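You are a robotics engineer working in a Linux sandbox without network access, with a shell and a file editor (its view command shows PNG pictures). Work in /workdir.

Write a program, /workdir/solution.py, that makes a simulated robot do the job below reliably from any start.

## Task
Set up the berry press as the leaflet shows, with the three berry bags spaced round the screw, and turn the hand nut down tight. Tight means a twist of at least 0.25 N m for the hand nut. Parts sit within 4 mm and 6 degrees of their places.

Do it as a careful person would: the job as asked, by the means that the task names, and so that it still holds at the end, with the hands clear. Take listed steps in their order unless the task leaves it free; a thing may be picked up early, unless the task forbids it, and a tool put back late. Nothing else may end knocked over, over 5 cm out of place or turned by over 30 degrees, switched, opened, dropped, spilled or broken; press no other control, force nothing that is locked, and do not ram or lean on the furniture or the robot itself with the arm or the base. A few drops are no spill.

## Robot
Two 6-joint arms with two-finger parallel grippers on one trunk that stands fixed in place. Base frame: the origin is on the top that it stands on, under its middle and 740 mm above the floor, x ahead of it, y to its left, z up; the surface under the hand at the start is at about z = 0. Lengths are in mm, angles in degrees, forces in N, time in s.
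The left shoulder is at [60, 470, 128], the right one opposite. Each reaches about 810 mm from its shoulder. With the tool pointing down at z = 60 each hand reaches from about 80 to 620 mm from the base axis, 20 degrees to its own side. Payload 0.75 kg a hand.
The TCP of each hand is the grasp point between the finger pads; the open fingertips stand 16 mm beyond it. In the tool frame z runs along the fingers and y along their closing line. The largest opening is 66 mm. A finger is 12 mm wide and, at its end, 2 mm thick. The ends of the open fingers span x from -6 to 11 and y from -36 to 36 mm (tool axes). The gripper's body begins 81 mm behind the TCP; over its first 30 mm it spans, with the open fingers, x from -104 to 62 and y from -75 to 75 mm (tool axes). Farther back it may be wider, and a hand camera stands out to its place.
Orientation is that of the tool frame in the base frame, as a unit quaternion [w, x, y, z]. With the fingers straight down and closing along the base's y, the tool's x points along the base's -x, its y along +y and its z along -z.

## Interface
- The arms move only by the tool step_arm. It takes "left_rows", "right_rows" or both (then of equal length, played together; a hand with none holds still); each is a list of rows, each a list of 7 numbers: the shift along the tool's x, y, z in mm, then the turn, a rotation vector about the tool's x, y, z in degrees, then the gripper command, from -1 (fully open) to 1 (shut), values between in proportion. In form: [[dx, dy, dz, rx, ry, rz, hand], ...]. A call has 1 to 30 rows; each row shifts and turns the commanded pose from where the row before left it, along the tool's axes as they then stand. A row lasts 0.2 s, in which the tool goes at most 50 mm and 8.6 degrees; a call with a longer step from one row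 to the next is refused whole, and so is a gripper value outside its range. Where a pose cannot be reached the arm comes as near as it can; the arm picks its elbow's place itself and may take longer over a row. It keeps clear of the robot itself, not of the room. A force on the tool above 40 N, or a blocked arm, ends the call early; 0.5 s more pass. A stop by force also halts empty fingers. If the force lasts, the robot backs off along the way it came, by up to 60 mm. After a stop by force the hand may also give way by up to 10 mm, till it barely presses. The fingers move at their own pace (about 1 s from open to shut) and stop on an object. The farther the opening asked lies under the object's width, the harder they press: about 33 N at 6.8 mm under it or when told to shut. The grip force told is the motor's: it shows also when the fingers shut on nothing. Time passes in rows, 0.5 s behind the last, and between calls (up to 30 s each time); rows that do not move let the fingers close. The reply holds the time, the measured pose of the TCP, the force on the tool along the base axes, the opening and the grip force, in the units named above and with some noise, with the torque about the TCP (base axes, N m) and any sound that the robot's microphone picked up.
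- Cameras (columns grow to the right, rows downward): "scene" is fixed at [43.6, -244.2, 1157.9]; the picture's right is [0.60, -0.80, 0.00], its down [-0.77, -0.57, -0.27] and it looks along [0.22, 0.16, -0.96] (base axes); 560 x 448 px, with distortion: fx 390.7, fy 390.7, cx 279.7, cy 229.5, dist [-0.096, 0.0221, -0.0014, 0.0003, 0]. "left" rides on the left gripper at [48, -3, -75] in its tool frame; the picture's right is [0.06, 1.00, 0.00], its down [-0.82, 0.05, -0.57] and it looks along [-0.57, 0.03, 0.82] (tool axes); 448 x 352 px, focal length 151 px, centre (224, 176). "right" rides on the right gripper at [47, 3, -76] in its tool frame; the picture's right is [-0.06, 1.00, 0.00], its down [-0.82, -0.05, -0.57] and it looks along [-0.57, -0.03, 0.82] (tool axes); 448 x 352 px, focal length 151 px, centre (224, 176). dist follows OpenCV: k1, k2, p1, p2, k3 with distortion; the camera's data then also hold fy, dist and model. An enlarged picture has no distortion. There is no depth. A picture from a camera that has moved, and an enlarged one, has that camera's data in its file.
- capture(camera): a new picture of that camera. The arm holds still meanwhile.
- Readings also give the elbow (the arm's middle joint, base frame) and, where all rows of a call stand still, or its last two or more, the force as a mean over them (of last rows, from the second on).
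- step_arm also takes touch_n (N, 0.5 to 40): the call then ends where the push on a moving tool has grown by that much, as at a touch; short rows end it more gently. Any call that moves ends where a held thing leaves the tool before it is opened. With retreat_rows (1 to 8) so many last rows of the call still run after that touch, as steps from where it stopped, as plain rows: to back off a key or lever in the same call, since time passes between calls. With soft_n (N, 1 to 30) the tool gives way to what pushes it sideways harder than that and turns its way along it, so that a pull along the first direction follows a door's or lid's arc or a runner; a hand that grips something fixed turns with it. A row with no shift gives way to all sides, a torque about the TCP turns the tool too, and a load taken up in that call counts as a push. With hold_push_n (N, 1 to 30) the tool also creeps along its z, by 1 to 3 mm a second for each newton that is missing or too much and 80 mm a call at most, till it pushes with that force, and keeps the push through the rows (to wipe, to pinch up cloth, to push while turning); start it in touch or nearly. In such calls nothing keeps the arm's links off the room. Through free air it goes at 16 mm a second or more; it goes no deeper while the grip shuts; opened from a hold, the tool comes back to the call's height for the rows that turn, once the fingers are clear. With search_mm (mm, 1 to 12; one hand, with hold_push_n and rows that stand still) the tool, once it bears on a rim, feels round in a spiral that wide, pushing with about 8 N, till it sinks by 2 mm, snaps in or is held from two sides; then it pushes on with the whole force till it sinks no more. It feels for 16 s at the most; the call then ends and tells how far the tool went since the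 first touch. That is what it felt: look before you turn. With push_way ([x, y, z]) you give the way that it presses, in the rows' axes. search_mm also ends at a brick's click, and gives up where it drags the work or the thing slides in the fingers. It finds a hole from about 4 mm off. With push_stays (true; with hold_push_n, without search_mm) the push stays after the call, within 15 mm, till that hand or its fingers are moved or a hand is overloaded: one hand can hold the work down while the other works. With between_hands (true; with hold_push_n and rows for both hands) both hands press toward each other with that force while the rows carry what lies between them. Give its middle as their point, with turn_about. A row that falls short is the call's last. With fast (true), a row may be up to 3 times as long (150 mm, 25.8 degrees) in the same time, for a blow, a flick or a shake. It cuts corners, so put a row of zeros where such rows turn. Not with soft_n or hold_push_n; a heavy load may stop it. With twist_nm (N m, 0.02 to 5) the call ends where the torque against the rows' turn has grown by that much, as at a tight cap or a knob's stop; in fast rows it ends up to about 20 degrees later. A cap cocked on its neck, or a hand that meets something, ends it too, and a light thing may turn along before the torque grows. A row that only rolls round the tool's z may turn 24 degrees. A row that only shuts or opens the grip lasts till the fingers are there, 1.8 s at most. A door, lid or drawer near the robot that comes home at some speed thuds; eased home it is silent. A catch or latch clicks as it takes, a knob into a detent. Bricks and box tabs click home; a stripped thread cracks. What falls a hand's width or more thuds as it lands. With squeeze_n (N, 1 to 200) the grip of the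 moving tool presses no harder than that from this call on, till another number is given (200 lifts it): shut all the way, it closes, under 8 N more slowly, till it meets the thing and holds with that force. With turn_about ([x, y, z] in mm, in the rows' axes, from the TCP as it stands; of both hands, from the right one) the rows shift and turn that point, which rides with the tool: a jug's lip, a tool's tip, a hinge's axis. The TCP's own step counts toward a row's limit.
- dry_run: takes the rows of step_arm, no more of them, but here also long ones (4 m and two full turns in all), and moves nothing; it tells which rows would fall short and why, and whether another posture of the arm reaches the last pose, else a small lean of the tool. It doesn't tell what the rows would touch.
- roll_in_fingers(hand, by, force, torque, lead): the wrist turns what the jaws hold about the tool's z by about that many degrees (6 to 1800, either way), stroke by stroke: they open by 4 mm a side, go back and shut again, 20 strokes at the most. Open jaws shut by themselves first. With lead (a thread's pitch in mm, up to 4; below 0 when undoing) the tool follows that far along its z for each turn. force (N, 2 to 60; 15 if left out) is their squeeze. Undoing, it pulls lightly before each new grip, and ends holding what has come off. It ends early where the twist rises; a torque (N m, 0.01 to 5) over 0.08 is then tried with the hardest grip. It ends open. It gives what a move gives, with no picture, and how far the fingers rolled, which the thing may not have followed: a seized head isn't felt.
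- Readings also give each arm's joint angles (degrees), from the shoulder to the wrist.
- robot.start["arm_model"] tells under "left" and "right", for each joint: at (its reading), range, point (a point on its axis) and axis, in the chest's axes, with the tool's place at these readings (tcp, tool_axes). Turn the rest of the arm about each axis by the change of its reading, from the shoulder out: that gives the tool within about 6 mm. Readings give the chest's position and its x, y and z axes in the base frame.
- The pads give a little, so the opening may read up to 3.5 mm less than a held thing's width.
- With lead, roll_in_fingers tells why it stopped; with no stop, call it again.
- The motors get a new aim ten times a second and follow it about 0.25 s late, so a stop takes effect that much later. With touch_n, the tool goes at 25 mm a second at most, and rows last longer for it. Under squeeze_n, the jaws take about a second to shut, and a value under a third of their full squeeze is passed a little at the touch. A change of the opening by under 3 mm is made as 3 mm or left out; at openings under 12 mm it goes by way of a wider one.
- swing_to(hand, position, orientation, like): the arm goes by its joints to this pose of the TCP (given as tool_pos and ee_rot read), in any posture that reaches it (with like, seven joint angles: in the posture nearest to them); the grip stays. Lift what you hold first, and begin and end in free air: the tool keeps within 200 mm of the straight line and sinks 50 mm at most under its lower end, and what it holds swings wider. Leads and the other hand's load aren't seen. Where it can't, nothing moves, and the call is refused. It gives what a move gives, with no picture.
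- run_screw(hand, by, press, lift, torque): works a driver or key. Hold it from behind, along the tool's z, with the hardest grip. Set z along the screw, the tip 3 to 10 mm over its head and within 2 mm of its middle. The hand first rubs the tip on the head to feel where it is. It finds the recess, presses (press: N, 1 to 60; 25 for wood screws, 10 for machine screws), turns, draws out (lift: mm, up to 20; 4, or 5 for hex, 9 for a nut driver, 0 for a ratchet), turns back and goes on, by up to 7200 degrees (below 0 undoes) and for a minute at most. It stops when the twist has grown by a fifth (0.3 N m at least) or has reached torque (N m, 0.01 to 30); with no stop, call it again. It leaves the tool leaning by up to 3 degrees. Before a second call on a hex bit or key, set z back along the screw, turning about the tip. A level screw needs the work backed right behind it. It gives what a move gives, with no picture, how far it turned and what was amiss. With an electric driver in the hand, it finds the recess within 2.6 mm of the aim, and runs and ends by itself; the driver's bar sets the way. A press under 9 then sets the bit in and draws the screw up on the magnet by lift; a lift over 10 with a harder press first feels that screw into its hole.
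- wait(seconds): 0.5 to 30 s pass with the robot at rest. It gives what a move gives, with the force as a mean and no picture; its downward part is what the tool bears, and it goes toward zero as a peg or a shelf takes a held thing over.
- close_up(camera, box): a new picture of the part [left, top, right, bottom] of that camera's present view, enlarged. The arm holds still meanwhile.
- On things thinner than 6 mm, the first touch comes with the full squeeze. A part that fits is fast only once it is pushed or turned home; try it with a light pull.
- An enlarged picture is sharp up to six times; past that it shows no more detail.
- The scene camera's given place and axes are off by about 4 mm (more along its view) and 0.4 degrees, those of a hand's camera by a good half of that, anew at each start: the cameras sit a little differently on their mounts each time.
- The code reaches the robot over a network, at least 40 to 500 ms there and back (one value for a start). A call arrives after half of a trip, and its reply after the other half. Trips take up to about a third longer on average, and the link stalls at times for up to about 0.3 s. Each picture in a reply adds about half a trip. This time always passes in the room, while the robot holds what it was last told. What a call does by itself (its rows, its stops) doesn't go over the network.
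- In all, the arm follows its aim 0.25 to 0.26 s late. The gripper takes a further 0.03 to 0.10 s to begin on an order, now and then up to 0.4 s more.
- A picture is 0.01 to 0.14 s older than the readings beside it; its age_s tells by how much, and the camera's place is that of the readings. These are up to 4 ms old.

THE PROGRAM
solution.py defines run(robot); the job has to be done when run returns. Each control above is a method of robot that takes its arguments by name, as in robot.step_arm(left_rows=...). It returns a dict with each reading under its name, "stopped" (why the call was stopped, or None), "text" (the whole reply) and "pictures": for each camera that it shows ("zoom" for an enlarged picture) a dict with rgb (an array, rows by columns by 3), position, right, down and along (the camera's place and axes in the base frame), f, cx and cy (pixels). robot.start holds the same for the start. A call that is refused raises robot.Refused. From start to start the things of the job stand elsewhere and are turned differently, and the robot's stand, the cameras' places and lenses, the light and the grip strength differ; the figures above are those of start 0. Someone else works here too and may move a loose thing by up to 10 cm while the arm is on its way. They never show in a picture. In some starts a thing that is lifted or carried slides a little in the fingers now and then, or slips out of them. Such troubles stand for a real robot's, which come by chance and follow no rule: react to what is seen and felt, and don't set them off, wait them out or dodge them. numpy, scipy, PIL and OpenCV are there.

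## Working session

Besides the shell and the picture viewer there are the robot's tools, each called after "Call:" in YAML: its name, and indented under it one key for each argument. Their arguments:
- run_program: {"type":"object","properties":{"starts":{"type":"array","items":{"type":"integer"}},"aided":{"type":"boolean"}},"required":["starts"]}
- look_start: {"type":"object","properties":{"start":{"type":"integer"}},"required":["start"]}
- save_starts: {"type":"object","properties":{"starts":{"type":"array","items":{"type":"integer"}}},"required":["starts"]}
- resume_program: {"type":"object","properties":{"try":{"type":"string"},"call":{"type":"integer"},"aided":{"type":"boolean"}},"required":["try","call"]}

Start 0 reads:
time_s: 0.0
left_tool_pos: [324.6, 141.9, 226.5]
left_ee_rot: [-0.003, 0.001, 1.0, 0.005]
left_wrist_force: [-0.4, -0.1, 0.1]
left_wrist_torque: [-0.06, -0.01, 0.01]
left_finger_gap: 66.1
left_finger_force: 0.0
left_joint angles: [51.1, 12.8, 0.0, 73.6, 0.0, 94.3, 51.0]
left_elbow: [137.9, 372.9, 407.1]
right_tool_pos: [331.5, -124.7, 225.8]
right_ee_rot: [-0.004, 0.0, 1.0, -0.005]
right_wrist_force: [0.6, -0.2, 0.7]
right_wrist_torque: [-0.01, 0.06, 0.03]
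right_finger_gap: 66.1
right_finger_force: 0.1
right_joint angles: [51.8, 16.7, 0.0, 68.0, 0.1, 96.1, 51.7]
right_elbow: [149.0, -357.0, 397.9]
chest position: [0.1, 0.0, 128.0]
chest axes: [[1.0, -0.0004, 0.0], [0.0004, 1.0, 0.0], [0.0, 0.0, 1.0]]
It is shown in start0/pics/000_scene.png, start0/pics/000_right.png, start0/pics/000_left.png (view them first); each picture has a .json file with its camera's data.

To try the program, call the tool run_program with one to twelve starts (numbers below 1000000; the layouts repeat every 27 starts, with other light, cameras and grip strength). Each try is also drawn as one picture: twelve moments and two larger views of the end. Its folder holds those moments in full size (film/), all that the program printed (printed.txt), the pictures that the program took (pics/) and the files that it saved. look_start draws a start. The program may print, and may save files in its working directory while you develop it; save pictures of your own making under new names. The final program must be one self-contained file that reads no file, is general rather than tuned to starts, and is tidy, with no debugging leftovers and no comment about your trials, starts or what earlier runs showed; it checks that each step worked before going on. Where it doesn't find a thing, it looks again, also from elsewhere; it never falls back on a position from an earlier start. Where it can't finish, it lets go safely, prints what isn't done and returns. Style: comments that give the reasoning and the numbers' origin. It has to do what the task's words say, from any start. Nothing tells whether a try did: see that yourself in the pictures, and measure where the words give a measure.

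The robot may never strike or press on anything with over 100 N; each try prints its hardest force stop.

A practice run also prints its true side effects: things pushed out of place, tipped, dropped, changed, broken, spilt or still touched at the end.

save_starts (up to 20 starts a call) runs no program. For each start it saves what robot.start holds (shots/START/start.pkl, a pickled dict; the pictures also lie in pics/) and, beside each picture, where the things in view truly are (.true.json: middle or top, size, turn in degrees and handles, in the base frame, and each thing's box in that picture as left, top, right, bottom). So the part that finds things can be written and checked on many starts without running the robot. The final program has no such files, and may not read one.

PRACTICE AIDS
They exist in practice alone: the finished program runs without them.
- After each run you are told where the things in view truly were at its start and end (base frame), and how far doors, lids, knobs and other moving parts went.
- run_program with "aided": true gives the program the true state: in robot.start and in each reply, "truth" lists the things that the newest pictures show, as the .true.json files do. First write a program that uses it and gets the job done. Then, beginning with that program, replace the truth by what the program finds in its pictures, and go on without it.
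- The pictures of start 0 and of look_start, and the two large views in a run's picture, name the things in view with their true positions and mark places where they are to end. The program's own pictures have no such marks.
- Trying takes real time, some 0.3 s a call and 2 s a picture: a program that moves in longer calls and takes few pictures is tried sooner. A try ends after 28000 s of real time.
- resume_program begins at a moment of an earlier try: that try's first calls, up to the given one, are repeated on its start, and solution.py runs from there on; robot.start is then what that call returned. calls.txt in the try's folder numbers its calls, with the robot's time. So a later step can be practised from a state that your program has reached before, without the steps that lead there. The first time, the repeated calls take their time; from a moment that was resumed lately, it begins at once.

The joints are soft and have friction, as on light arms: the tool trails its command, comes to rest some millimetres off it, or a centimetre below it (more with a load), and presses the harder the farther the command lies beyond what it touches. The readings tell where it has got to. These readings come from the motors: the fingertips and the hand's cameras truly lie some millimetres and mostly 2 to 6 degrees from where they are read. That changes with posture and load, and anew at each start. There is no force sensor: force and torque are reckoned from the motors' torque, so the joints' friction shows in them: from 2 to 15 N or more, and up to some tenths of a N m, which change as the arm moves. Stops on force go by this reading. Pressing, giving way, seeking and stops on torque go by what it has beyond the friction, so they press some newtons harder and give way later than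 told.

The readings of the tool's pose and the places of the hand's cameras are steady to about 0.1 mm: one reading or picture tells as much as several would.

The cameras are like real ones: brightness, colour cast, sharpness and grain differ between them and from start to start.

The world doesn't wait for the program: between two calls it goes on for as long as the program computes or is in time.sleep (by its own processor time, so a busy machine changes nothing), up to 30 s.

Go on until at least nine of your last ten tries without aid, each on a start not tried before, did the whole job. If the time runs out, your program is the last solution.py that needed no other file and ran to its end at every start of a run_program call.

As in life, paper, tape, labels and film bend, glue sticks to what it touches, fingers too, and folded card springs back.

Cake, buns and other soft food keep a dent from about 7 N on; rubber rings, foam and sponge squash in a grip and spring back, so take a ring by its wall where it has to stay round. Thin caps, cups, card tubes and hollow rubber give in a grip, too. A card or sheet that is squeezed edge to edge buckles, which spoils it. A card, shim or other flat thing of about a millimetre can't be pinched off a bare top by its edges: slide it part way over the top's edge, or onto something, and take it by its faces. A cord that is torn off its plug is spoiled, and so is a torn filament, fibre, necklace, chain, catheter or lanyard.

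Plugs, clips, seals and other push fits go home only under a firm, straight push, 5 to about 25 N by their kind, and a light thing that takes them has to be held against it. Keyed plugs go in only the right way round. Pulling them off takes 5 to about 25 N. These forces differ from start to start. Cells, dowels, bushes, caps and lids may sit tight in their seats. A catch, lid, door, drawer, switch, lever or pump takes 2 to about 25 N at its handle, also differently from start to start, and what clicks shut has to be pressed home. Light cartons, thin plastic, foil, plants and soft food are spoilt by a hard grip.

```bash
cd /workdir; ls -laR . | head -50; cat start0/pics/*.json; nproc; free -g; python3 -V
```

```text
.:
total 16
drwxr-xr-x  4 agent agent 4096 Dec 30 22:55 .
drwxr-xr-x 22 root  root  4096 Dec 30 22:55 ..
drwxr-xr-x  2 agent agent 4096 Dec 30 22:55 pics
drwxr-xr-x  3 agent agent 4096 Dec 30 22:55 start0

./pics:
total 8
drwxr-xr-x 2 agent agent 4096 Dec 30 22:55 .
drwxr-xr-x 4 agent agent 4096 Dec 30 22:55 ..

./start0:
total 12
drwxr-xr-x 3 agent agent 4096 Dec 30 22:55 .
drwxr-xr-x 4 agent agent 4096 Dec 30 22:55 ..
drwxr-xr-x 2 agent agent 4096 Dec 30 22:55 pics

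./start0/pics:
total 800
drwxr-xr-x 2 agent agent   4096 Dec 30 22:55 .
drwxr-xr-x 3 agent agent   4096 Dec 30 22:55 ..
-rw-r--r-- 1 agent agent    194 Jan  1  1970 000_left.json
-rw-r--r-- 1 agent agent 242958 Jan  1  1970 000_left.png
-rw-r--r-- 1 agent agent    197 Jan  1  1970 000_right.json
-rw-r--r-- 1 agent agent 211348 Jan  1  1970 000_right.png
-rw-r--r-- 1 agent agent    273 Jan  1  1970 000_scene.json
-rw-r--r-- 1 agent agent 337500 Jan  1  1970 000_scene.png
{"position": [277.8, 138.8, 302.4], "right": [-0.0569, 0.9983, 0.0107], "down": [0.821, 0.0408, 0.5695], "along": [0.5681, 0.0412, -0.8219], "f": 151.0, "cx": 224.0, "cy": 176.0, "age_s": 0.022}{"position": [284.2, -120.6, 302.3], "right": [0.0595, 0.9982, -0.0099], "down": [0.8221, -0.0434, 0.5676], "along": [0.5662, -0.0419, -0.8232], "f": 151.0, "cx": 224.0, "cy": 176.0, "age_s": 0.03}{"position": [43.6, -244.2, 1157.9], "right": [0.5957, -0.8032, 0.0], "down": [-0.773, -0.5733, -0.2717], "along": [0.2183, 0.1619, -0.9624], "f": 390.7, "cx": 279.7, "cy": 229.5, "fy": 390.7, "dist": [-0.096, 0.0221, -0.0014, 0.0003, 0], "model": "radial", "age_s": 0.064}2
               total        used        free      shared  buff/cache   available
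Mem:               3           0           3           0           0           3
Swap:              0           0           0
Python 3.13.15
```

View /workdir/start0/pics/000_scene.png

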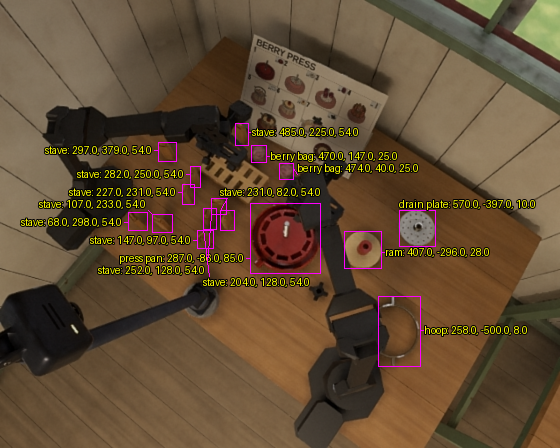

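View /workdir/start0/pics/000_right.png

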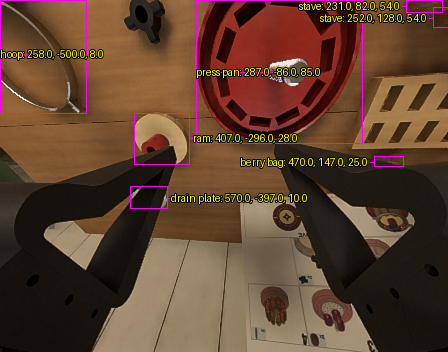

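View /workdir/start0/pics/000_left.png

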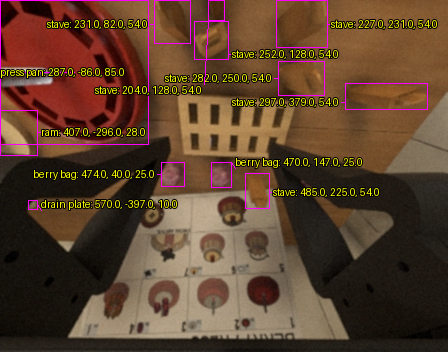

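Call:
save_starts:
  starts: [0,1,2,3,4,5,6,7,8,9,10,11,12,13,14,15,16,17,18,19]

```text
shots/0: start.pkl, pics/000_scene.true.json, pics/000_right.true.json, pics/000_left.true.json
shots/1: start.pkl, pics/000_scene.true.json, pics/000_right.true.json, pics/000_left.true.json
shots/2: start.pkl, pics/000_scene.true.json, pics/000_right.true.json, pics/000_left.true.json
shots/3: start.pkl, pics/000_scene.true.json, pics/000_right.true.json, pics/000_left.true.json
shots/4: start.pkl, pics/000_scene.true.json, pics/000_right.true.json, pics/000_left.true.json
shots/5: start.pkl, pics/000_scene.true.json, pics/000_right.true.json, pics/000_left.true.json
shots/6: start.pkl, pics/000_scene.true.json, pics/000_right.true.json, pics/000_left.true.json
shots/7: start.pkl, pics/000_scene.true.json, pics/000_right.true.json, pics/000_left.true.json
shots/8: start.pkl, pics/000_scene.true.json, pics/000_right.true.json, pics/000_left.true.json
shots/9: start.pkl, pics/000_scene.true.json, pics/000_right.true.json, pics/000_left.true.json
shots/10: start.pkl, pics/000_scene.true.json, pics/000_right.true.json, pics/000_left.true.json
shots/11: start.pkl, pics/000_scene.true.json, pics/000_right.true.json, pics/000_left.true.json
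shots/12: start.pkl, pics/000_scene.true.json, pics/000_right.true.json, pics/000_left.true.json
shots/13: start.pkl, pics/000_scene.true.json, pics/000_right.true.json, pics/000_left.true.json
shots/14: start.pkl, pics/000_scene.true.json, pics/000_right.true.json, pics/000_left.true.json
shots/15: start.pkl, pics/000_scene.true.json, pics/000_right.true.json, pics/000_left.true.json
shots/16: start.pkl, pics/000_scene.true.json, pics/000_right.true.json, pics/000_left.true.json
shots/17: start.pkl, pics/000_scene.true.json, pics/000_right.true.json, pics/000_left.true.json
shots/18: start.pkl, pics/000_scene.true.json, pics/000_right.true.json, pics/000_left.true.json
shots/19: start.pkl, pics/000_scene.true.json, pics/000_right.true.json, pics/000_left.true.json
```

Call:
look_start:
  start: 1

```text
time_s: 0.0
left_tool_pos: [345.9, 282.7, 291.1]
left_ee_rot: [-0.004, 0.0, 1.0, 0.003]
left_wrist_force: [0.5, -1.4, -0.4]
left_wrist_torque: [0.04, 0.01, 0.0]
left_finger_gap: 66.0
left_finger_force: 0.2
left_joint angles: [33.2, -1.7, 0.0, 80.0, 0.0, 102.5, 33.2]
left_elbow: [102.1, 441.9, 429.8]
right_tool_pos: [396.5, -469.8, 286.2]
right_ee_rot: [-0.005, -0.003, 1.0, -0.001]
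right_wrist_force: [0.4, -0.4, 0.4]
right_wrist_torque: [0.02, 0.03, 0.01]
right_finger_gap: 66.0
right_finger_force: 0.0
right_joint angles: [0.1, -3.0, 0.0, 82.4, -0.1, 101.2, -0.2]
right_elbow: [104.1, -470.0, 430.9]
chest position: [-0.1, -0.0, 128.0]
chest axes: [[1.0, 0.0, 0.0], [0.0, 1.0, 0.0], [0.0, 0.0, 1.0]]
pictures: runs/002_start1/pics/000_scene.png, runs/002_start1/pics/000_right.png, runs/002_start1/pics/000_left.png
```

```bash
cd /workdir; cat shots/0/pics/000_scene.true.json; echo; python3 -c "
import pickle,pprint
d=pickle.load(open('shots/0/start.pkl','rb'))
for k,v in d.items():
    if k=='pictures':
        for c,p in v.items(): print(c,{a:(b if a!='rgb' else b.shape) for a,b in p.items()})
    else: print(k); pprint.pprint(v,width=200)
"; pip list 2>/dev/null
```

```text
{"time_s": 0.0, "things": [{"name": "press pan", "centre": [287.0, -86.0, 85.0], "size": [208.0, 228.0, 170.0], "yaw": -99.0, "tilt": 0, "foot_top_z": [0.0, 170.0], "box": [250, 203, 320, 273]}, {"name": "drain plate", "centre": [570.0, -397.0, 10.0], "size": [114.0, 111.0, 20.0], "yaw": -9.0, "tilt": 0, "foot_top_z": [0.0, 20.0], "box": [399, 210, 435, 246]}, {"name": "berry bag", "centre": [474.0, 40.0, 25.0], "size": [43.0, 42.0, 50.0], "yaw": -90.0, "tilt": 0, "foot_top_z": [0.0, 50.0], "box": [279, 163, 293, 179]}, {"name": "berry bag", "centre": [470.0, 147.0, 25.0], "size": [43.0, 42.0, 50.0], "yaw": -45.0, "tilt": 0, "foot_top_z": [0.0, 50.0], "box": [251, 145, 266, 162]}, {"name": "stave", "centre": [147.0, 97.0, 54.0], "size": [14.0, 33.0, 108.0], "yaw": -104.0, "tilt": 0, "foot_top_z": [0.0, 108.0], "box": [197, 230, 213, 248]}, {"name": "stave", "centre": [227.0, 231.0, 54.0], "size": [14.0, 33.0, 108.0], "yaw": -57.0, "tilt": 0, "foot_top_z": [0.0, 108.0], "box": [182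, 184, 194, 204]}, {"name": "stave", "centre": [282.0, 250.0, 54.0], "size": [14.0, 33.0, 108.0], "yaw": 133.0, "tilt": 0, "foot_top_z": [0.0, 108.0], "box": [190, 166, 200, 187]}, {"name": "stave", "centre": [485.0, 225.0, 54.0], "size": [14.0, 33.0, 108.0], "yaw": 1.0, "tilt": 0, "foot_top_z": [0.0, 108.0], "box": [235, 123, 248, 145]}, {"name": "stave", "centre": [107.0, 233.0, 54.0], "size": [14.0, 33.0, 108.0], "yaw": -170.0, "tilt": 0, "foot_top_z": [0.0, 108.0], "box": [152, 214, 172, 232]}, {"name": "stave", "centre": [231.0, 82.0, 54.0], "size": [14.0, 33.0, 108.0], "yaw": -79.0, "tilt": 0, "foot_top_z": [0.0, 108.0], "box": [220, 210, 234, 230]}, {"name": "stave", "centre": [297.0, 379.0, 54.0], "size": [14.0, 33.0, 108.0], "yaw": -156.0, "tilt": 0, "foot_top_z": [0.0, 108.0], "box": [158, 142, 176, 161]}, {"name": "stave", "centre": [252.0, 128.0, 54.0], "size": [14.0, 33.0, 108.0], "yaw": 26.0, "tilt": 0, "foot_top_z": [0.0, 108.0], "box": [211, 198, 226, 214]}, {"name": "stave", "centre": [68.0, 298.0, 54.0], "size": [14.0, 33.0, 108.0], "yaw": 167.0, "tilt": 0, "foot_top_z": [0.0, 108.0], "box": [128, 212, 147, 230]}, {"name": "stave", "centre": [204.0, 128.0, 54.0], "size": [14.0, 33.0, 108.0], "yaw": 111.0, "tilt": 0, "foot_top_z": [0.0, 108.0], "box": [203, 208, 216, 229]}, {"name": "hoop", "centre": [258.0, -500.0, 8.0], "size": [196.0, 152.0, 16.0], "yaw": -147.0, "tilt": 0, "foot_top_z": [0.0, 16.0], "box": [378, 296, 420, 366]}, {"name": "ram", "centre": [407.0, -296.0, 28.0], "size": [112.0, 109.0, 56.0], "yaw": -94.0, "tilt": 0, "foot_top_z": [0.0, 56.0], "box": [344, 231, 381, 268]}]}
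stopped
None
text
('time_s: 0.0\n'
 'left_tool_pos: [324.6, 141.9, 226.5]\n'
 'left_ee_rot: [-0.003, 0.001, 1.0, 0.005]\n'
 'left_wrist_force: [-0.4, -0.1, 0.1]\n'
 'left_wrist_torque: [-0.06, -0.01, 0.01]\n'
 'left_finger_gap: 66.1\n'
 'left_finger_force: 0.0\n'
 'left_joint angles: [51.1, 12.8, 0.0, 73.6, 0.0, 94.3, 51.0]\n'
 'left_elbow: [137.9, 372.9, 407.1]\n'
 'right_tool_pos: [331.5, -124.7, 225.8]\n'
 'right_ee_rot: [-0.004, 0.0, 1.0, -0.005]\n'
 'right_wrist_force: [0.6, -0.2, 0.7]\n'
 'right_wrist_torque: [-0.01, 0.06, 0.03]\n'
 'right_finger_gap: 66.1\n'
 'right_finger_force: 0.1\n'
 'right_joint angles: [51.8, 16.7, 0.0, 68.0, 0.1, 96.1, 51.7]\n'
 'right_elbow: [149.0, -357.0, 397.9]\n'
 'chest position: [0.1, 0.0, 128.0]\n'
 'chest axes: [[1.0, -0.0004, 0.0], [0.0004, 1.0, 0.0], [0.0, 0.0, 1.0]]')
time_s
0.0
left_tool_pos
[324.6, 141.9, 226.5]
left_ee_rot
[-0.003, 0.001, 1.0, 0.005]
left_wrist_force
[-0.4, -0.1, 0.1]
left_wrist_torque
[-0.06, -0.01, 0.01]
left_finger_gap
66.1
left_finger_force
0.0
left_joint angles
[51.1, 12.8, 0.0, 73.6, 0.0, 94.3, 51.0]
left_elbow
[137.9, 372.9, 407.1]
right_tool_pos
[331.5, -124.7, 225.8]
right_ee_rot
[-0.004, 0.0, 1.0, -0.005]
right_wrist_force
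[0.6, -0.2, 0.7]
right_wrist_torque
[-0.01, 0.06, 0.03]
right_finger_gap
66.1
right_finger_force
0.1
right_joint angles
[51.8, 16.7, 0.0, 68.0, 0.1, 96.1, 51.7]
right_elbow
[149.0, -357.0, 397.9]
chest position
[0.1, 0.0, 128.0]
chest axes
[[1.0, -0.0004, 0.0], [0.0004, 1.0, 0.0], [0.0, 0.0, 1.0]]
scene {'position': array([  43.6, -244.2, 1157.9]), 'right': array([ 0.5957, -0.8032,  0.    ]), 'down': array([-0.773 , -0.5733, -0.2717]), 'along': array([ 0.2183,  0.1619, -0.9624]), 'f': 390.7, 'cx': 279.7, 'cy': 229.5, 'fy': 390.7, 'dist': array([-0.096 ,  0.0221, -0.0014,  0.0003,  0.    ]), 'model': 'radial', 'age_s': 0.064, 'rgb': (448, 560, 3)}
right {'position': array([ 284.2, -120.6,  302.3]), 'right': array([ 0.0595,  0.9982, -0.0099]), 'down': array([ 0.8221, -0.0434,  0.5676]), 'along': array([ 0.5662, -0.0419, -0.8232]), 'f': 151.0, 'cx': 224.0, 'cy': 176.0, 'age_s': 0.03, 'rgb': (352, 448, 3)}
left {'position': array([277.8, 138.8, 302.4]), 'right': array([-0.0569,  0.9983,  0.0107]), 'down': array([0.821 , 0.0408, 0.5695]), 'along': array([ 0.5681,  0.0412, -0.8219]), 'f': 151.0, 'cx': 224.0, 'cy': 176.0, 'age_s': 0.022, 'rgb': (352, 448, 3)}
arm_model
{'left': {'at': [51.12, 12.79, 0.0, 73.59, 0.0, 94.35, 50.97],
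          'axis': [[0.0, 0.0, -1.0], [0.7785, 0.6276, 0.0], [0.0, 0.0, 0.0], [0.7785, 0.6276, 0.0], [-0.6264, 0.777, -0.0631], [0.7785, 0.6276, 0.0], [0.008, -0.01, 0.9999]],
          'point': [[60.0, 470.0, -48.0], [60.0, 470.0, 0.0], [60.0, 470.0, 0.0], [138.1, 373.1, 279.4], [263.4, 217.7, 292.0], [326.0, 140.0, 298.4], [325.2, 141.0, 193.6]],
          'range': [[-175.0, 175.0], [-104.0, 70.0], [0.0, 0.0], [2.0, 178.0], [-175.0, 175.0], [-105.0, 126.0], [-175.0, 175.0]],
          'slides': [False, False, False, False, False, False, False],
          'tcp': [324.5, 142.0, 98.6],
          'tool_axes': [[-1.0, 0.0018, 0.0072], [0.0019, 0.9999, 0.0099], [-0.0072, 0.01, -0.9999]]},
 'right': {'at': [51.79, 16.72, 0.0, 68.02, 0.11, 96.06, 51.69],
           'axis': [[0.0, 0.0, 1.0], [-0.7857, 0.6186, 0.0], [0.0, 0.0, 0.0], [-0.7857, 0.6186, 0.0], [0.616, 0.7824, 0.0917], [-0.7859, 0.6184, 0.002], [-0.0102, -0.0098, -0.9999]],
           'point': [[60.0, -470.0, -48.0], [60.0, -470.0, 0.0], [60.0, -470.0, 0.0], [148.7, -357.4, 270.2], [271.9, -200.9, 288.5], [333.5, -122.6, 297.7], [332.4, -123.6, 193.0]],
           'range': [[-175.0, 175.0], [-104.0, 70.0], [0.0, 0.0], [2.0, 178.0], [-175.0, 175.0], [-105.0, 126.0], [-175.0, 175.0]],
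           'slides': [False, False, False, False, False, False, False],
           'tcp': [331.5, -124.6, 98.0],
           'tool_axes': [[-1.0, -0.0011, 0.0094], [-0.0012, 1.0, -0.0097], [-0.0094, -0.0098, -0.9999]]}}
```

View /workdir/runs/002_start1/pics/000_scene.png

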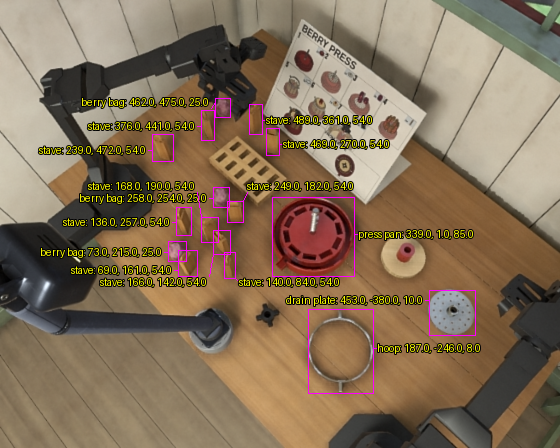

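```bash
cd /workdir; cat > solution.py <<'EOF'
import numpy as np
from PIL import Image
def run(robot):
    print(robot.start.keys())
    print([m for m in dir(robot) if not m.startswith('__')])
    for t in robot.start.get('truth', []): print(t)
    boxes={'leaf':[270,15,430,200],'l1':[285,35,375,107],'l2':[340,60,430,132],'l3':[275,75,365,147],'l4':[320,110,410,182],
      'pan':[265,195,365,275],'hoop':[290,305,400,393],'ram':[370,225,490,335],'staves':[160,180,260,280],'nut':[230,285,310,349],'rack':[200,120,300,200]}
    for k,b in boxes.items():
        r=robot.close_up(camera='scene',box=b)
        z=r['pictures']['zoom']
        print(k,r['text'],{a:(b if a!='rgb' else b.shape) for a,b in z.items()})
        Image.fromarray(z['rgb']).save('z_%s.png'%k)
EOF
```

```text
(no output)
```

Call:
run_program:
  starts: [1]
  aided: true

```text
start 1: the program ran to its end; ended at 3 s after 11 calls; force stops 0; side effects: none; picture: runs/003_start1/film.png
truly, at the start (base frame, mm): press pan middle [339.0, 1.0, 85.0], turned -90.0 degrees; drain plate middle [453.0, -380.0, 10.0], turned -4.0 degrees; berry bag middle [462.0, 475.0, 25.0], turned 123.0 degrees; berry bag middle [258.0, 254.0, 25.0], turned -110.0 degrees; berry bag middle [73.0, 215.0, 25.0], turned -111.0 degrees; stave middle [376.0, 441.0, 54.0], turned 160.0 degrees; stave middle [168.0, 190.0, 54.0], turned -101.0 degrees; stave middle [489.0, 361.0, 54.0], turned -84.0 degrees; stave middle [166.0, 142.0, 54.0], turned -2.0 degrees; stave middle [140.0, 84.0, 54.0], turned -53.0 degrees; stave middle [239.0, 472.0, 54.0], turned -155.0 degrees; stave middle [136.0, 257.0, 54.0], turned 125.0 degrees; stave middle [469.0, 270.0, 54.0], turned 30.0 degrees; stave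 middle [249.0, 182.0, 54.0], turned 44.0 degrees; stave middle [69.0, 161.0, 54.0], turned -74.0 degrees; hoop middle [187.0, -246.0, 8.0], turned -137.0 degrees
truly, at the end (base frame, mm): press pan middle [339.0, 1.0, 85.0], turned -90.0 degrees; drain plate middle [453.0, -380.0, 10.0], turned -4.0 degrees; berry bag middle [462.0, 475.0, 25.0], turned 123.0 degrees; berry bag middle [258.0, 254.0, 25.0], turned -110.0 degrees; berry bag middle [73.0, 215.0, 25.0], turned -111.0 degrees; stave middle [376.0, 441.0, 54.0], turned 160.0 degrees; stave middle [168.0, 190.0, 54.0], turned -101.0 degrees; stave middle [489.0, 361.0, 54.0], turned -84.0 degrees; stave middle [166.0, 142.0, 54.0], turned -2.0 degrees; stave middle [140.0, 84.0, 54.0], turned -53.0 degrees; stave middle [239.0, 472.0, 54.0], turned -155.0 degrees; stave middle [136.0, 257.0, 54.0], turned 125.0 degrees; stave middle [469.0, 270.0, 54.0], turned 30.0 degrees; stave middle [249.0, 182.0, 54.0], turned 44.0 degrees; stave middle [69.0, 161.0, 54.0], turned -74.0 degrees; hoop middle [187.0, -246.0, 8.0], turned -137.0 degrees
, 'age_s': 0.052, 'rgb': (445, 560, 3)}
l3 6.05 times; it has an f, cx and cy of its own {'position': array([ -52.4, -297. , 1150.4]), 'right': array([ 0.7104, -0.7038,  0.    ]), 'down': array([-0.6402, -0.6463, -0.4153]), 'along': array([ 0.2923,  0.295 , -0.9097]), 'f': 2890.3, 'cx': 32.9, 'cy': 946.2, 'age_s': 0.036, 'rgb': (445, 560, 3)}
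l4 6.07 times; it has an f, cx and cy of its own {'position': array([ -52.4, -297. , 1150.4]), 'right': array([ 0.7104, -0.7038,  0.    ]), 'down': array([-0.6402, -0.6463, -0.4153]), 'along': array([ 0.2923,  0.295 , -0.9097]), 'f': 2900.5, 'cx': -243.4, 'cy': 734.1, 'age_s': 0.034, 'rgb': (445, 560, 3)}
pan 5.55 times; it has an f, cx and cy of its own {'position': array([ -52.4, -297. , 1150.4]), 'right': array([ 0.7104, -0.7038,  0.    ]), 'down': array([-0.6402, -0.6463, -0.4153]), 'along': array([ 0.2923,  0.295 , -0.9097]), 'f': 2648.1, 'cx': 83.3, 'cy': 191.8, 'age_s': 0.052, 'rgb': (445, 560, 3)}
hoop 4.90 times; it has an f, cx and cy of its own {'position': array([ -52.4, -297. , 1150.4]), 'right': array([ 0.7104, -0.7038,  0.    ]), 'down': array([-0.6402, -0.6463, -0.4153]), 'along': array([ 0.2923,  0.295 , -0.9097]), 'f': 2339.1, 'cx': -45.5, 'cy': -371.2, 'age_s': 0.046, 'rgb': (445, 560, 3)}
ram 3.95 times; it has an f, cx and cy of its own {'position': array([ -52.4, -297. , 1150.4]), 'right': array([ 0.7104, -0.7038,  0.    ]), 'down': array([-0.6402, -0.6463, -0.4153]), 'along': array([ 0.2923,  0.295 , -0.9097]), 'f': 1887.8, 'cx': -324.8, 'cy': 17.6, 'age_s': 0.027, 'rgb': (445, 560, 3)}
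staves 4.42 times; it has an f, cx and cy of its own {'position': array([ -52.4, -297. , 1150.4]), 'right': array([ 0.7104, -0.7038,  0.    ]), 'down': array([-0.6402, -0.6463, -0.4153]), 'along': array([ 0.2923,  0.295 , -0.9097]), 'f': 2110.8, 'cx': 590.0, 'cy': 219.9, 'age_s': 0.021, 'rgb': (445, 560, 3)}
nut 6.87 times; it has an f, cx and cy of its own {'position': array([ -52.4, -297. , 1150.4]), 'right': array([ 0.7104, -0.7038,  0.    ]), 'down': array([-0.6402, -0.6463, -0.4153]), 'along': array([ 0.2923,  0.295 , -0.9097]), 'f': 3278.5, 'cx': 347.1, 'cy': -382.2, 'age_s': 0.046, 'rgb': (445, 560, 3)}
rack 5.52 times; it has an f, cx and cy of its own {'position': array([ -52.4, -297. , 1150.4]), 'right': array([ 0.7104, -0.7038,  0.    ]), 'down': array([-0.6402, -0.6463, -0.4153]), 'along': array([ 0.2923,  0.295 , -0.9097]), 'f': 2634.0, 'cx': 445.3, 'cy': 608.1, 'age_s': 0.037, 'rgb': (445, 560, 3)}
```

```bash
cd /workdir; ls -R runs/003_start1 | head -60; cat runs/003_start1/printed.txt | head -40; cat runs/003_start1/calls.txt
```

```text
runs/003_start1:
calls.txt
film
film.png
pics
printed.txt
solution.py
z_hoop.png
z_l1.png
z_l2.png
z_l3.png
z_l4.png
z_leaf.png
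z_nut.png
z_pan.png
z_rack.png
z_ram.png
z_staves.png

runs/003_start1/film:
00_0s.png
01_0s.png
02_0s.png
03_0s.png
04_0s.png
05_0s.png
06_3s.png
07_3s.png
08_3s.png
09_3s.png
10_3s.png
11_3s.png

runs/003_start1/pics:
000_left.json
000_left.png
000_right.json
000_right.png
000_scene.json
000_scene.png
001_zoom.json
001_zoom.png
002_zoom.json
002_zoom.png
003_zoom.json
003_zoom.png
004_zoom.json
004_zoom.png
005_zoom.json
005_zoom.png
006_zoom.json
006_zoom.png
007_zoom.json
007_zoom.png
008_zoom.json
008_zoom.png
009_zoom.json
009_zoom.png
010_zoom.json
010_zoom.png
dict_keys(['stopped', 'text', 'time_s', 'left_tool_pos', 'left_ee_rot', 'left_wrist_force', 'left_wrist_torque', 'left_finger_gap', 'left_finger_force', 'left_joint angles', 'left_elbow', 'right_tool_pos', 'right_ee_rot', 'right_wrist_force', 'right_wrist_torque', 'right_finger_gap', 'right_finger_force', 'right_joint angles', 'right_elbow', 'chest position', 'chest axes', 'truth', 'pictures', 'arm_model'])
['Refused', '_answer', '_n', 'start']
{'name': 'press pan', 'centre': [339.0, 1.0, 85.0], 'size': [208.0, 228.0, 170.0], 'yaw': -90.0, 'tilt': 0, 'foot_top_z': [0.0, 170.0]}
{'name': 'drain plate', 'centre': [453.0, -380.0, 10.0], 'size': [114.0, 111.0, 20.0], 'yaw': -4.0, 'tilt': 0, 'foot_top_z': [0.0, 20.0]}
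{'name': 'berry bag', 'centre': [462.0, 475.0, 25.0], 'size': [43.0, 42.0, 50.0], 'yaw': 123.0, 'tilt': 0, 'foot_top_z': [0.0, 50.0]}
{'name': 'berry bag', 'centre': [258.0, 254.0, 25.0], 'size': [43.0, 42.0, 50.0], 'yaw': -110.0, 'tilt': 0, 'foot_top_z': [0.0, 50.0]}
{'name': 'berry bag', 'centre': [73.0, 215.0, 25.0], 'size': [43.0, 42.0, 50.0], 'yaw': -111.0, 'tilt': 0, 'foot_top_z': [0.0, 50.0]}
{'name': 'stave', 'centre': [376.0, 441.0, 54.0], 'size': [14.0, 33.0, 108.0], 'yaw': 160.0, 'tilt': 0, 'foot_top_z': [0.0, 108.0]}
{'name': 'stave', 'centre': [168.0, 190.0, 54.0], 'size': [14.0, 33.0, 108.0], 'yaw': -101.0, 'tilt': 0, 'foot_top_z': [0.0, 108.0]}
{'name': 'stave', 'centre': [489.0, 361.0, 54.0], 'size': [14.0, 33.0, 108.0], 'yaw': -84.0, 'tilt': 0, 'foot_top_z': [0.0, 108.0]}
{'name': 'stave', 'centre': [166.0, 142.0, 54.0], 'size': [14.0, 33.0, 108.0], 'yaw': -2.0, 'tilt': 0, 'foot_top_z': [0.0, 108.0]}
{'name': 'stave', 'centre': [140.0, 84.0, 54.0], 'size': [14.0, 33.0, 108.0], 'yaw': -53.0, 'tilt': 0, 'foot_top_z': [0.0, 108.0]}
{'name': 'stave', 'centre': [239.0, 472.0, 54.0], 'size': [14.0, 33.0, 108.0], 'yaw': -155.0, 'tilt': 0, 'foot_top_z': [0.0, 108.0]}
{'name': 'stave', 'centre': [136.0, 257.0, 54.0], 'size': [14.0, 33.0, 108.0], 'yaw': 125.0, 'tilt': 0, 'foot_top_z': [0.0, 108.0]}
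{'name': 'stave', 'centre': [469.0, 270.0, 54.0], 'size': [14.0, 33.0, 108.0], 'yaw': 30.0, 'tilt': 0, 'foot_top_z': [0.0, 108.0]}
{'name': 'stave', 'centre': [249.0, 182.0, 54.0], 'size': [14.0, 33.0, 108.0], 'yaw': 44.0, 'tilt': 0, 'foot_top_z': [0.0, 108.0]}
{'name': 'stave', 'centre': [69.0, 161.0, 54.0], 'size': [14.0, 33.0, 108.0], 'yaw': -74.0, 'tilt': 0, 'foot_top_z': [0.0, 108.0]}
{'name': 'hoop', 'centre': [187.0, -246.0, 8.0], 'size': [196.0, 152.0, 16.0], 'yaw': -137.0, 'tilt': 0, 'foot_top_z': [0.0, 16.0]}
leaf 2.34 times; it has an f, cx and cy of its own {'position': array([ -52.4, -297. , 1150.4]), 'right': array([ 0.7104, -0.7038,  0.    ]), 'down': array([-0.6402, -0.6463, -0.4153]), 'along': array([ 0.2923,  0.295 , -0.9097]), 'f': 1115.1, 'cx': 111.2, 'cy': 514.2, 'age_s': 0.034, 'rgb': (445, 560, 3)}
l1 5.96 times; it has an f, cx and cy of its own {'position': array([ -52.4, -297. , 1150.4]), 'right': array([ 0.7104, -0.7038,  0.    ]), 'down': array([-0.6402, -0.6463, -0.4153]), 'along': array([ 0.2923,  0.295 , -0.9097]), 'f': 2843.7, 'cx': -25.0, 'cy': 1179.1, 'age_s': 0.031, 'rgb': (445, 560, 3)}
l2 5.94 times; it has an f, cx and cy of its own {'position': array([ -52.4, -297. , 1150.4]), 'right': array([ 0.7104, -0.7038,  0.    ]), 'down': array([-0.6402, -0.6463, -0.4153]), 'along': array([ 0.2923,  0.295 , -0.9097]), 'f': 2837.1, 'cx': -355.5, 'cy': 1027.1, 'age_s': 0.052, 'rgb': (445, 560, 3)}
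l3 6.05 times; it has an f, cx and cy of its own {'position': array([ -52.4, -297. , 1150.4]), 'right': array([ 0.7104, -0.7038,  0.    ]), 'down': array([-0.6402, -0.6463, -0.4153]), 'along': array([ 0.2923,  0.295 , -0.9097]), 'f': 2890.3, 'cx': 32.9, 'cy': 946.2, 'age_s': 0.036, 'rgb': (445, 560, 3)}
l4 6.07 times; it has an f, cx and cy of its own {'position': array([ -52.4, -297. , 1150.4]), 'right': array([ 0.7104, -0.7038,  0.    ]), 'down': array([-0.6402, -0.6463, -0.4153]), 'along': array([ 0.2923,  0.295 , -0.9097]), 'f': 2900.5, 'cx': -243.4, 'cy': 734.1, 'age_s': 0.034, 'rgb': (445, 560, 3)}
pan 5.55 times; it has an f, cx and cy of its own {'position': array([ -52.4, -297. , 1150.4]), 'right': array([ 0.7104, -0.7038,  0.    ]), 'down': array([-0.6402, -0.6463, -0.4153]), 'along': array([ 0.2923,  0.295 , -0.9097]), 'f': 2648.1, 'cx': 83.3, 'cy': 191.8, 'age_s': 0.052, 'rgb': (445, 560, 3)}
hoop 4.90 times; it has an f, cx and cy of its own {'position': array([ -52.4, -297. , 1150.4]), 'right': array([ 0.7104, -0.7038,  0.    ]), 'down': array([-0.6402, -0.6463, -0.4153]), 'along': array([ 0.2923,  0.295 , -0.9097]), 'f': 2339.1, 'cx': -45.5, 'cy': -371.2, 'age_s': 0.046, 'rgb': (445, 560, 3)}
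ram 3.95 times; it has an f, cx and cy of its own {'position': array([ -52.4, -297. , 1150.4]), 'right': array([ 0.7104, -0.7038,  0.    ]), 'down': array([-0.6402, -0.6463, -0.4153]), 'along': array([ 0.2923,  0.295 , -0.9097]), 'f': 1887.8, 'cx': -324.8, 'cy': 17.6, 'age_s': 0.027, 'rgb': (445, 560, 3)}
staves 4.42 times; it has an f, cx and cy of its own {'position': array([ -52.4, -297. , 1150.4]), 'right': array([ 0.7104, -0.7038,  0.    ]), 'down': array([-0.6402, -0.6463, -0.4153]), 'along': array([ 0.2923,  0.295 , -0.9097]), 'f': 2110.8, 'cx': 590.0, 'cy': 219.9, 'age_s': 0.021, 'rgb': (445, 560, 3)}
nut 6.87 times; it has an f, cx and cy of its own {'position': array([ -52.4, -297. , 1150.4]), 'right': array([ 0.7104, -0.7038,  0.    ]), 'down': array([-0.6402, -0.6463, -0.4153]), 'along': array([ 0.2923,  0.295 , -0.9097]), 'f': 3278.5, 'cx': 347.1, 'cy': -382.2, 'age_s': 0.046, 'rgb': (445, 560, 3)}
rack 5.52 times; it has an f, cx and cy of its own {'position': array([ -52.4, -297. , 1150.4]), 'right': array([ 0.7104, -0.7038,  0.    ]), 'down': array([-0.6402, -0.6463, -0.4153]), 'along': array([ 0.2923,  0.295 , -0.9097]), 'f': 2634.0, 'cx': 445.3, 'cy': 608.1, 'age_s': 0.037, 'rgb': (445, 560, 3)}
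1 0.1 s close_up
2 0.3 s close_up
3 0.5 s close_up
4 0.8 s close_up
5 1.0 s close_up
6 1.2 s close_up
7 1.5 s close_up
8 1.8 s close_up
9 2.0 s close_up
10 2.3 s close_up
11 2.6 s close_up
```

View /workdir/runs/003_start1/z_leaf.png

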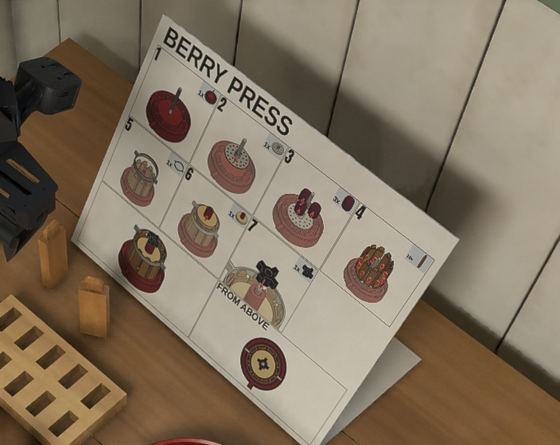

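View /workdir/runs/003_start1/z_l1.png

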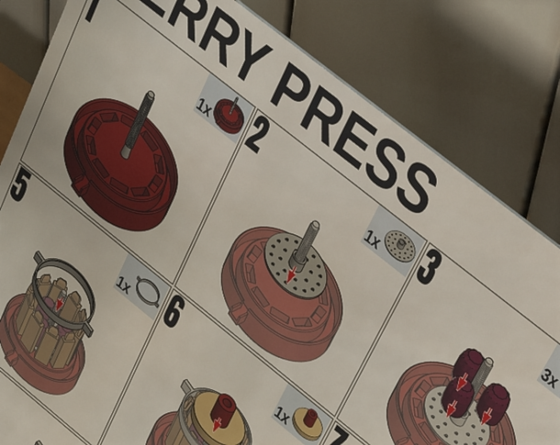

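View /workdir/runs/003_start1/z_pan.png

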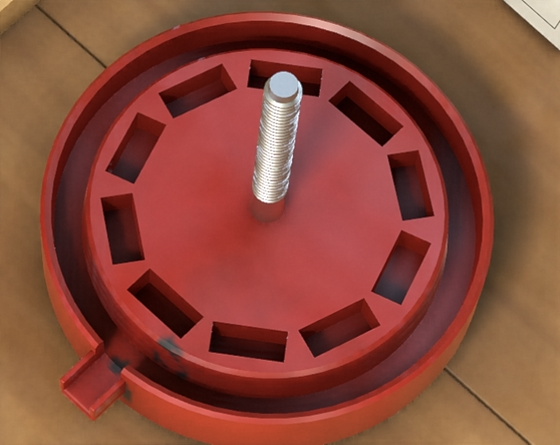

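View /workdir/runs/003_start1/z_staves.png

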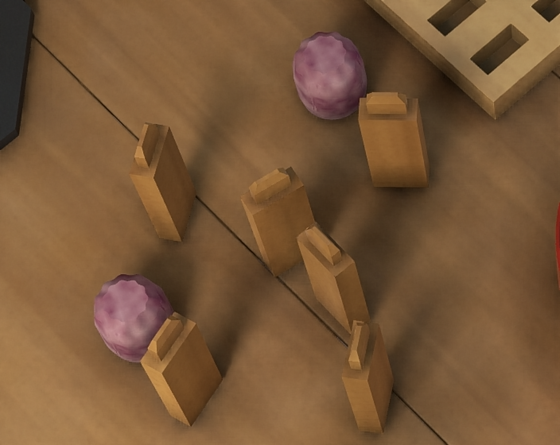

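View /workdir/runs/003_start1/film.png

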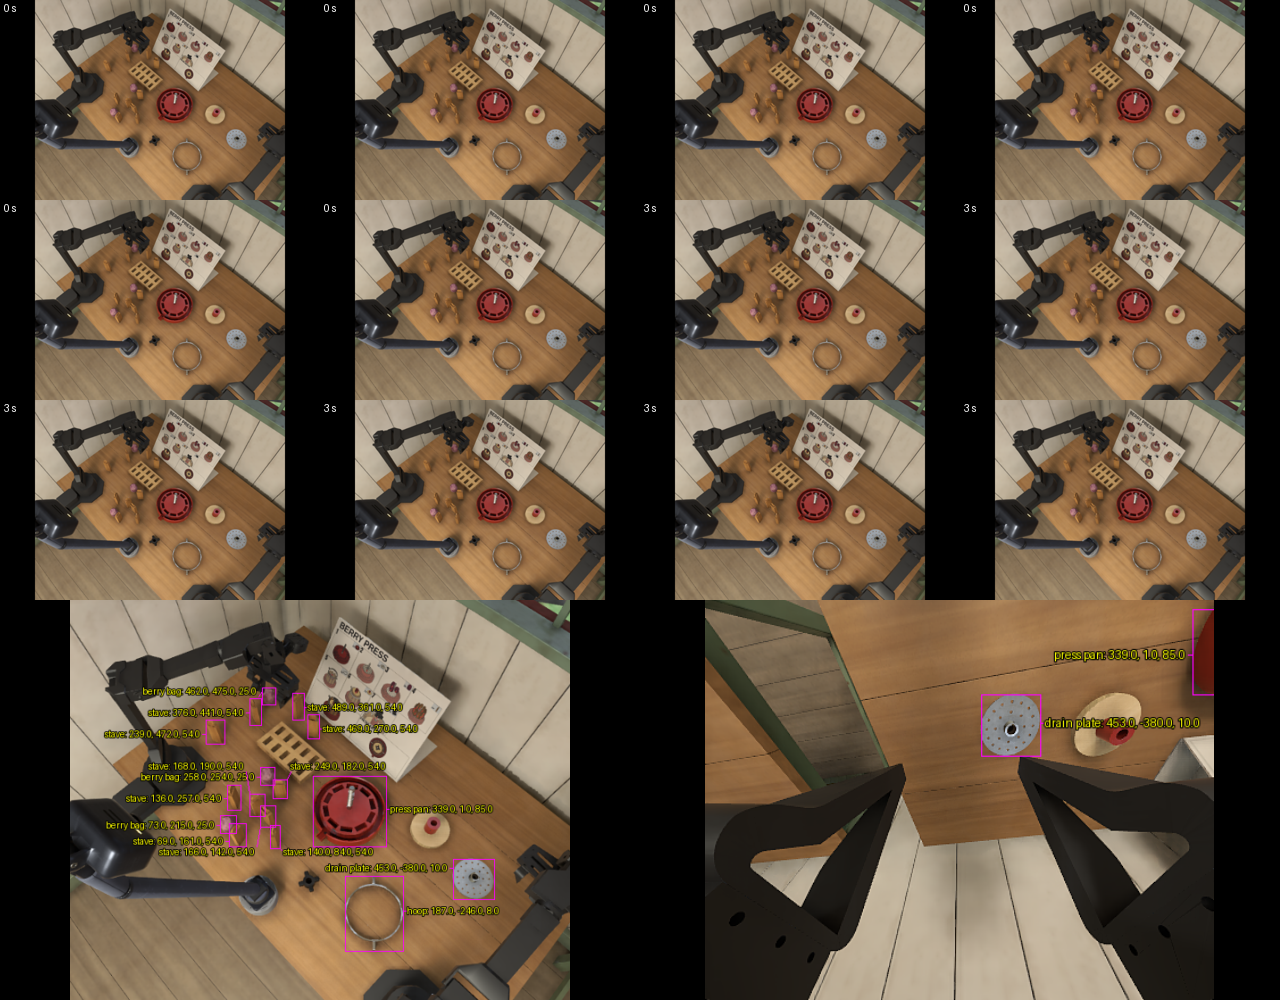

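```bash
cd /workdir; cat > mont.py <<'EOF'
import sys
from PIL import Image
def mont(files,out,cols=2,scale=1.0):
    ims=[Image.open(f).convert('RGB') for f in files]
    ims=[i.resize((int(i.width*scale),int(i.height*scale)),Image.LANCZOS) for i in ims]
    w=max(i.width for i in ims);h=max(i.height for i in ims)
    rows=(len(ims)+cols-1)//cols
    M=Image.new('RGB',(w*cols,h*rows))
    for k,i in enumerate(ims): M.paste(i,((k%cols)*w,(k//cols)*h))
    M.save(out)
if __name__=='__main__':
    mont(sys.argv[4:],sys.argv[1],int(sys.argv[2]),float(sys.argv[3]))
EOF
cd runs/003_start1; python3 ../../mont.py /workdir/m1.png 2 1.3 z_l2.png z_l3.png z_l4.png z_rack.png; python3 ../../mont.py /workdir/m2.png 2 1.2 z_hoop.png z_ram.png z_nut.png
```

```text
(no output)
```

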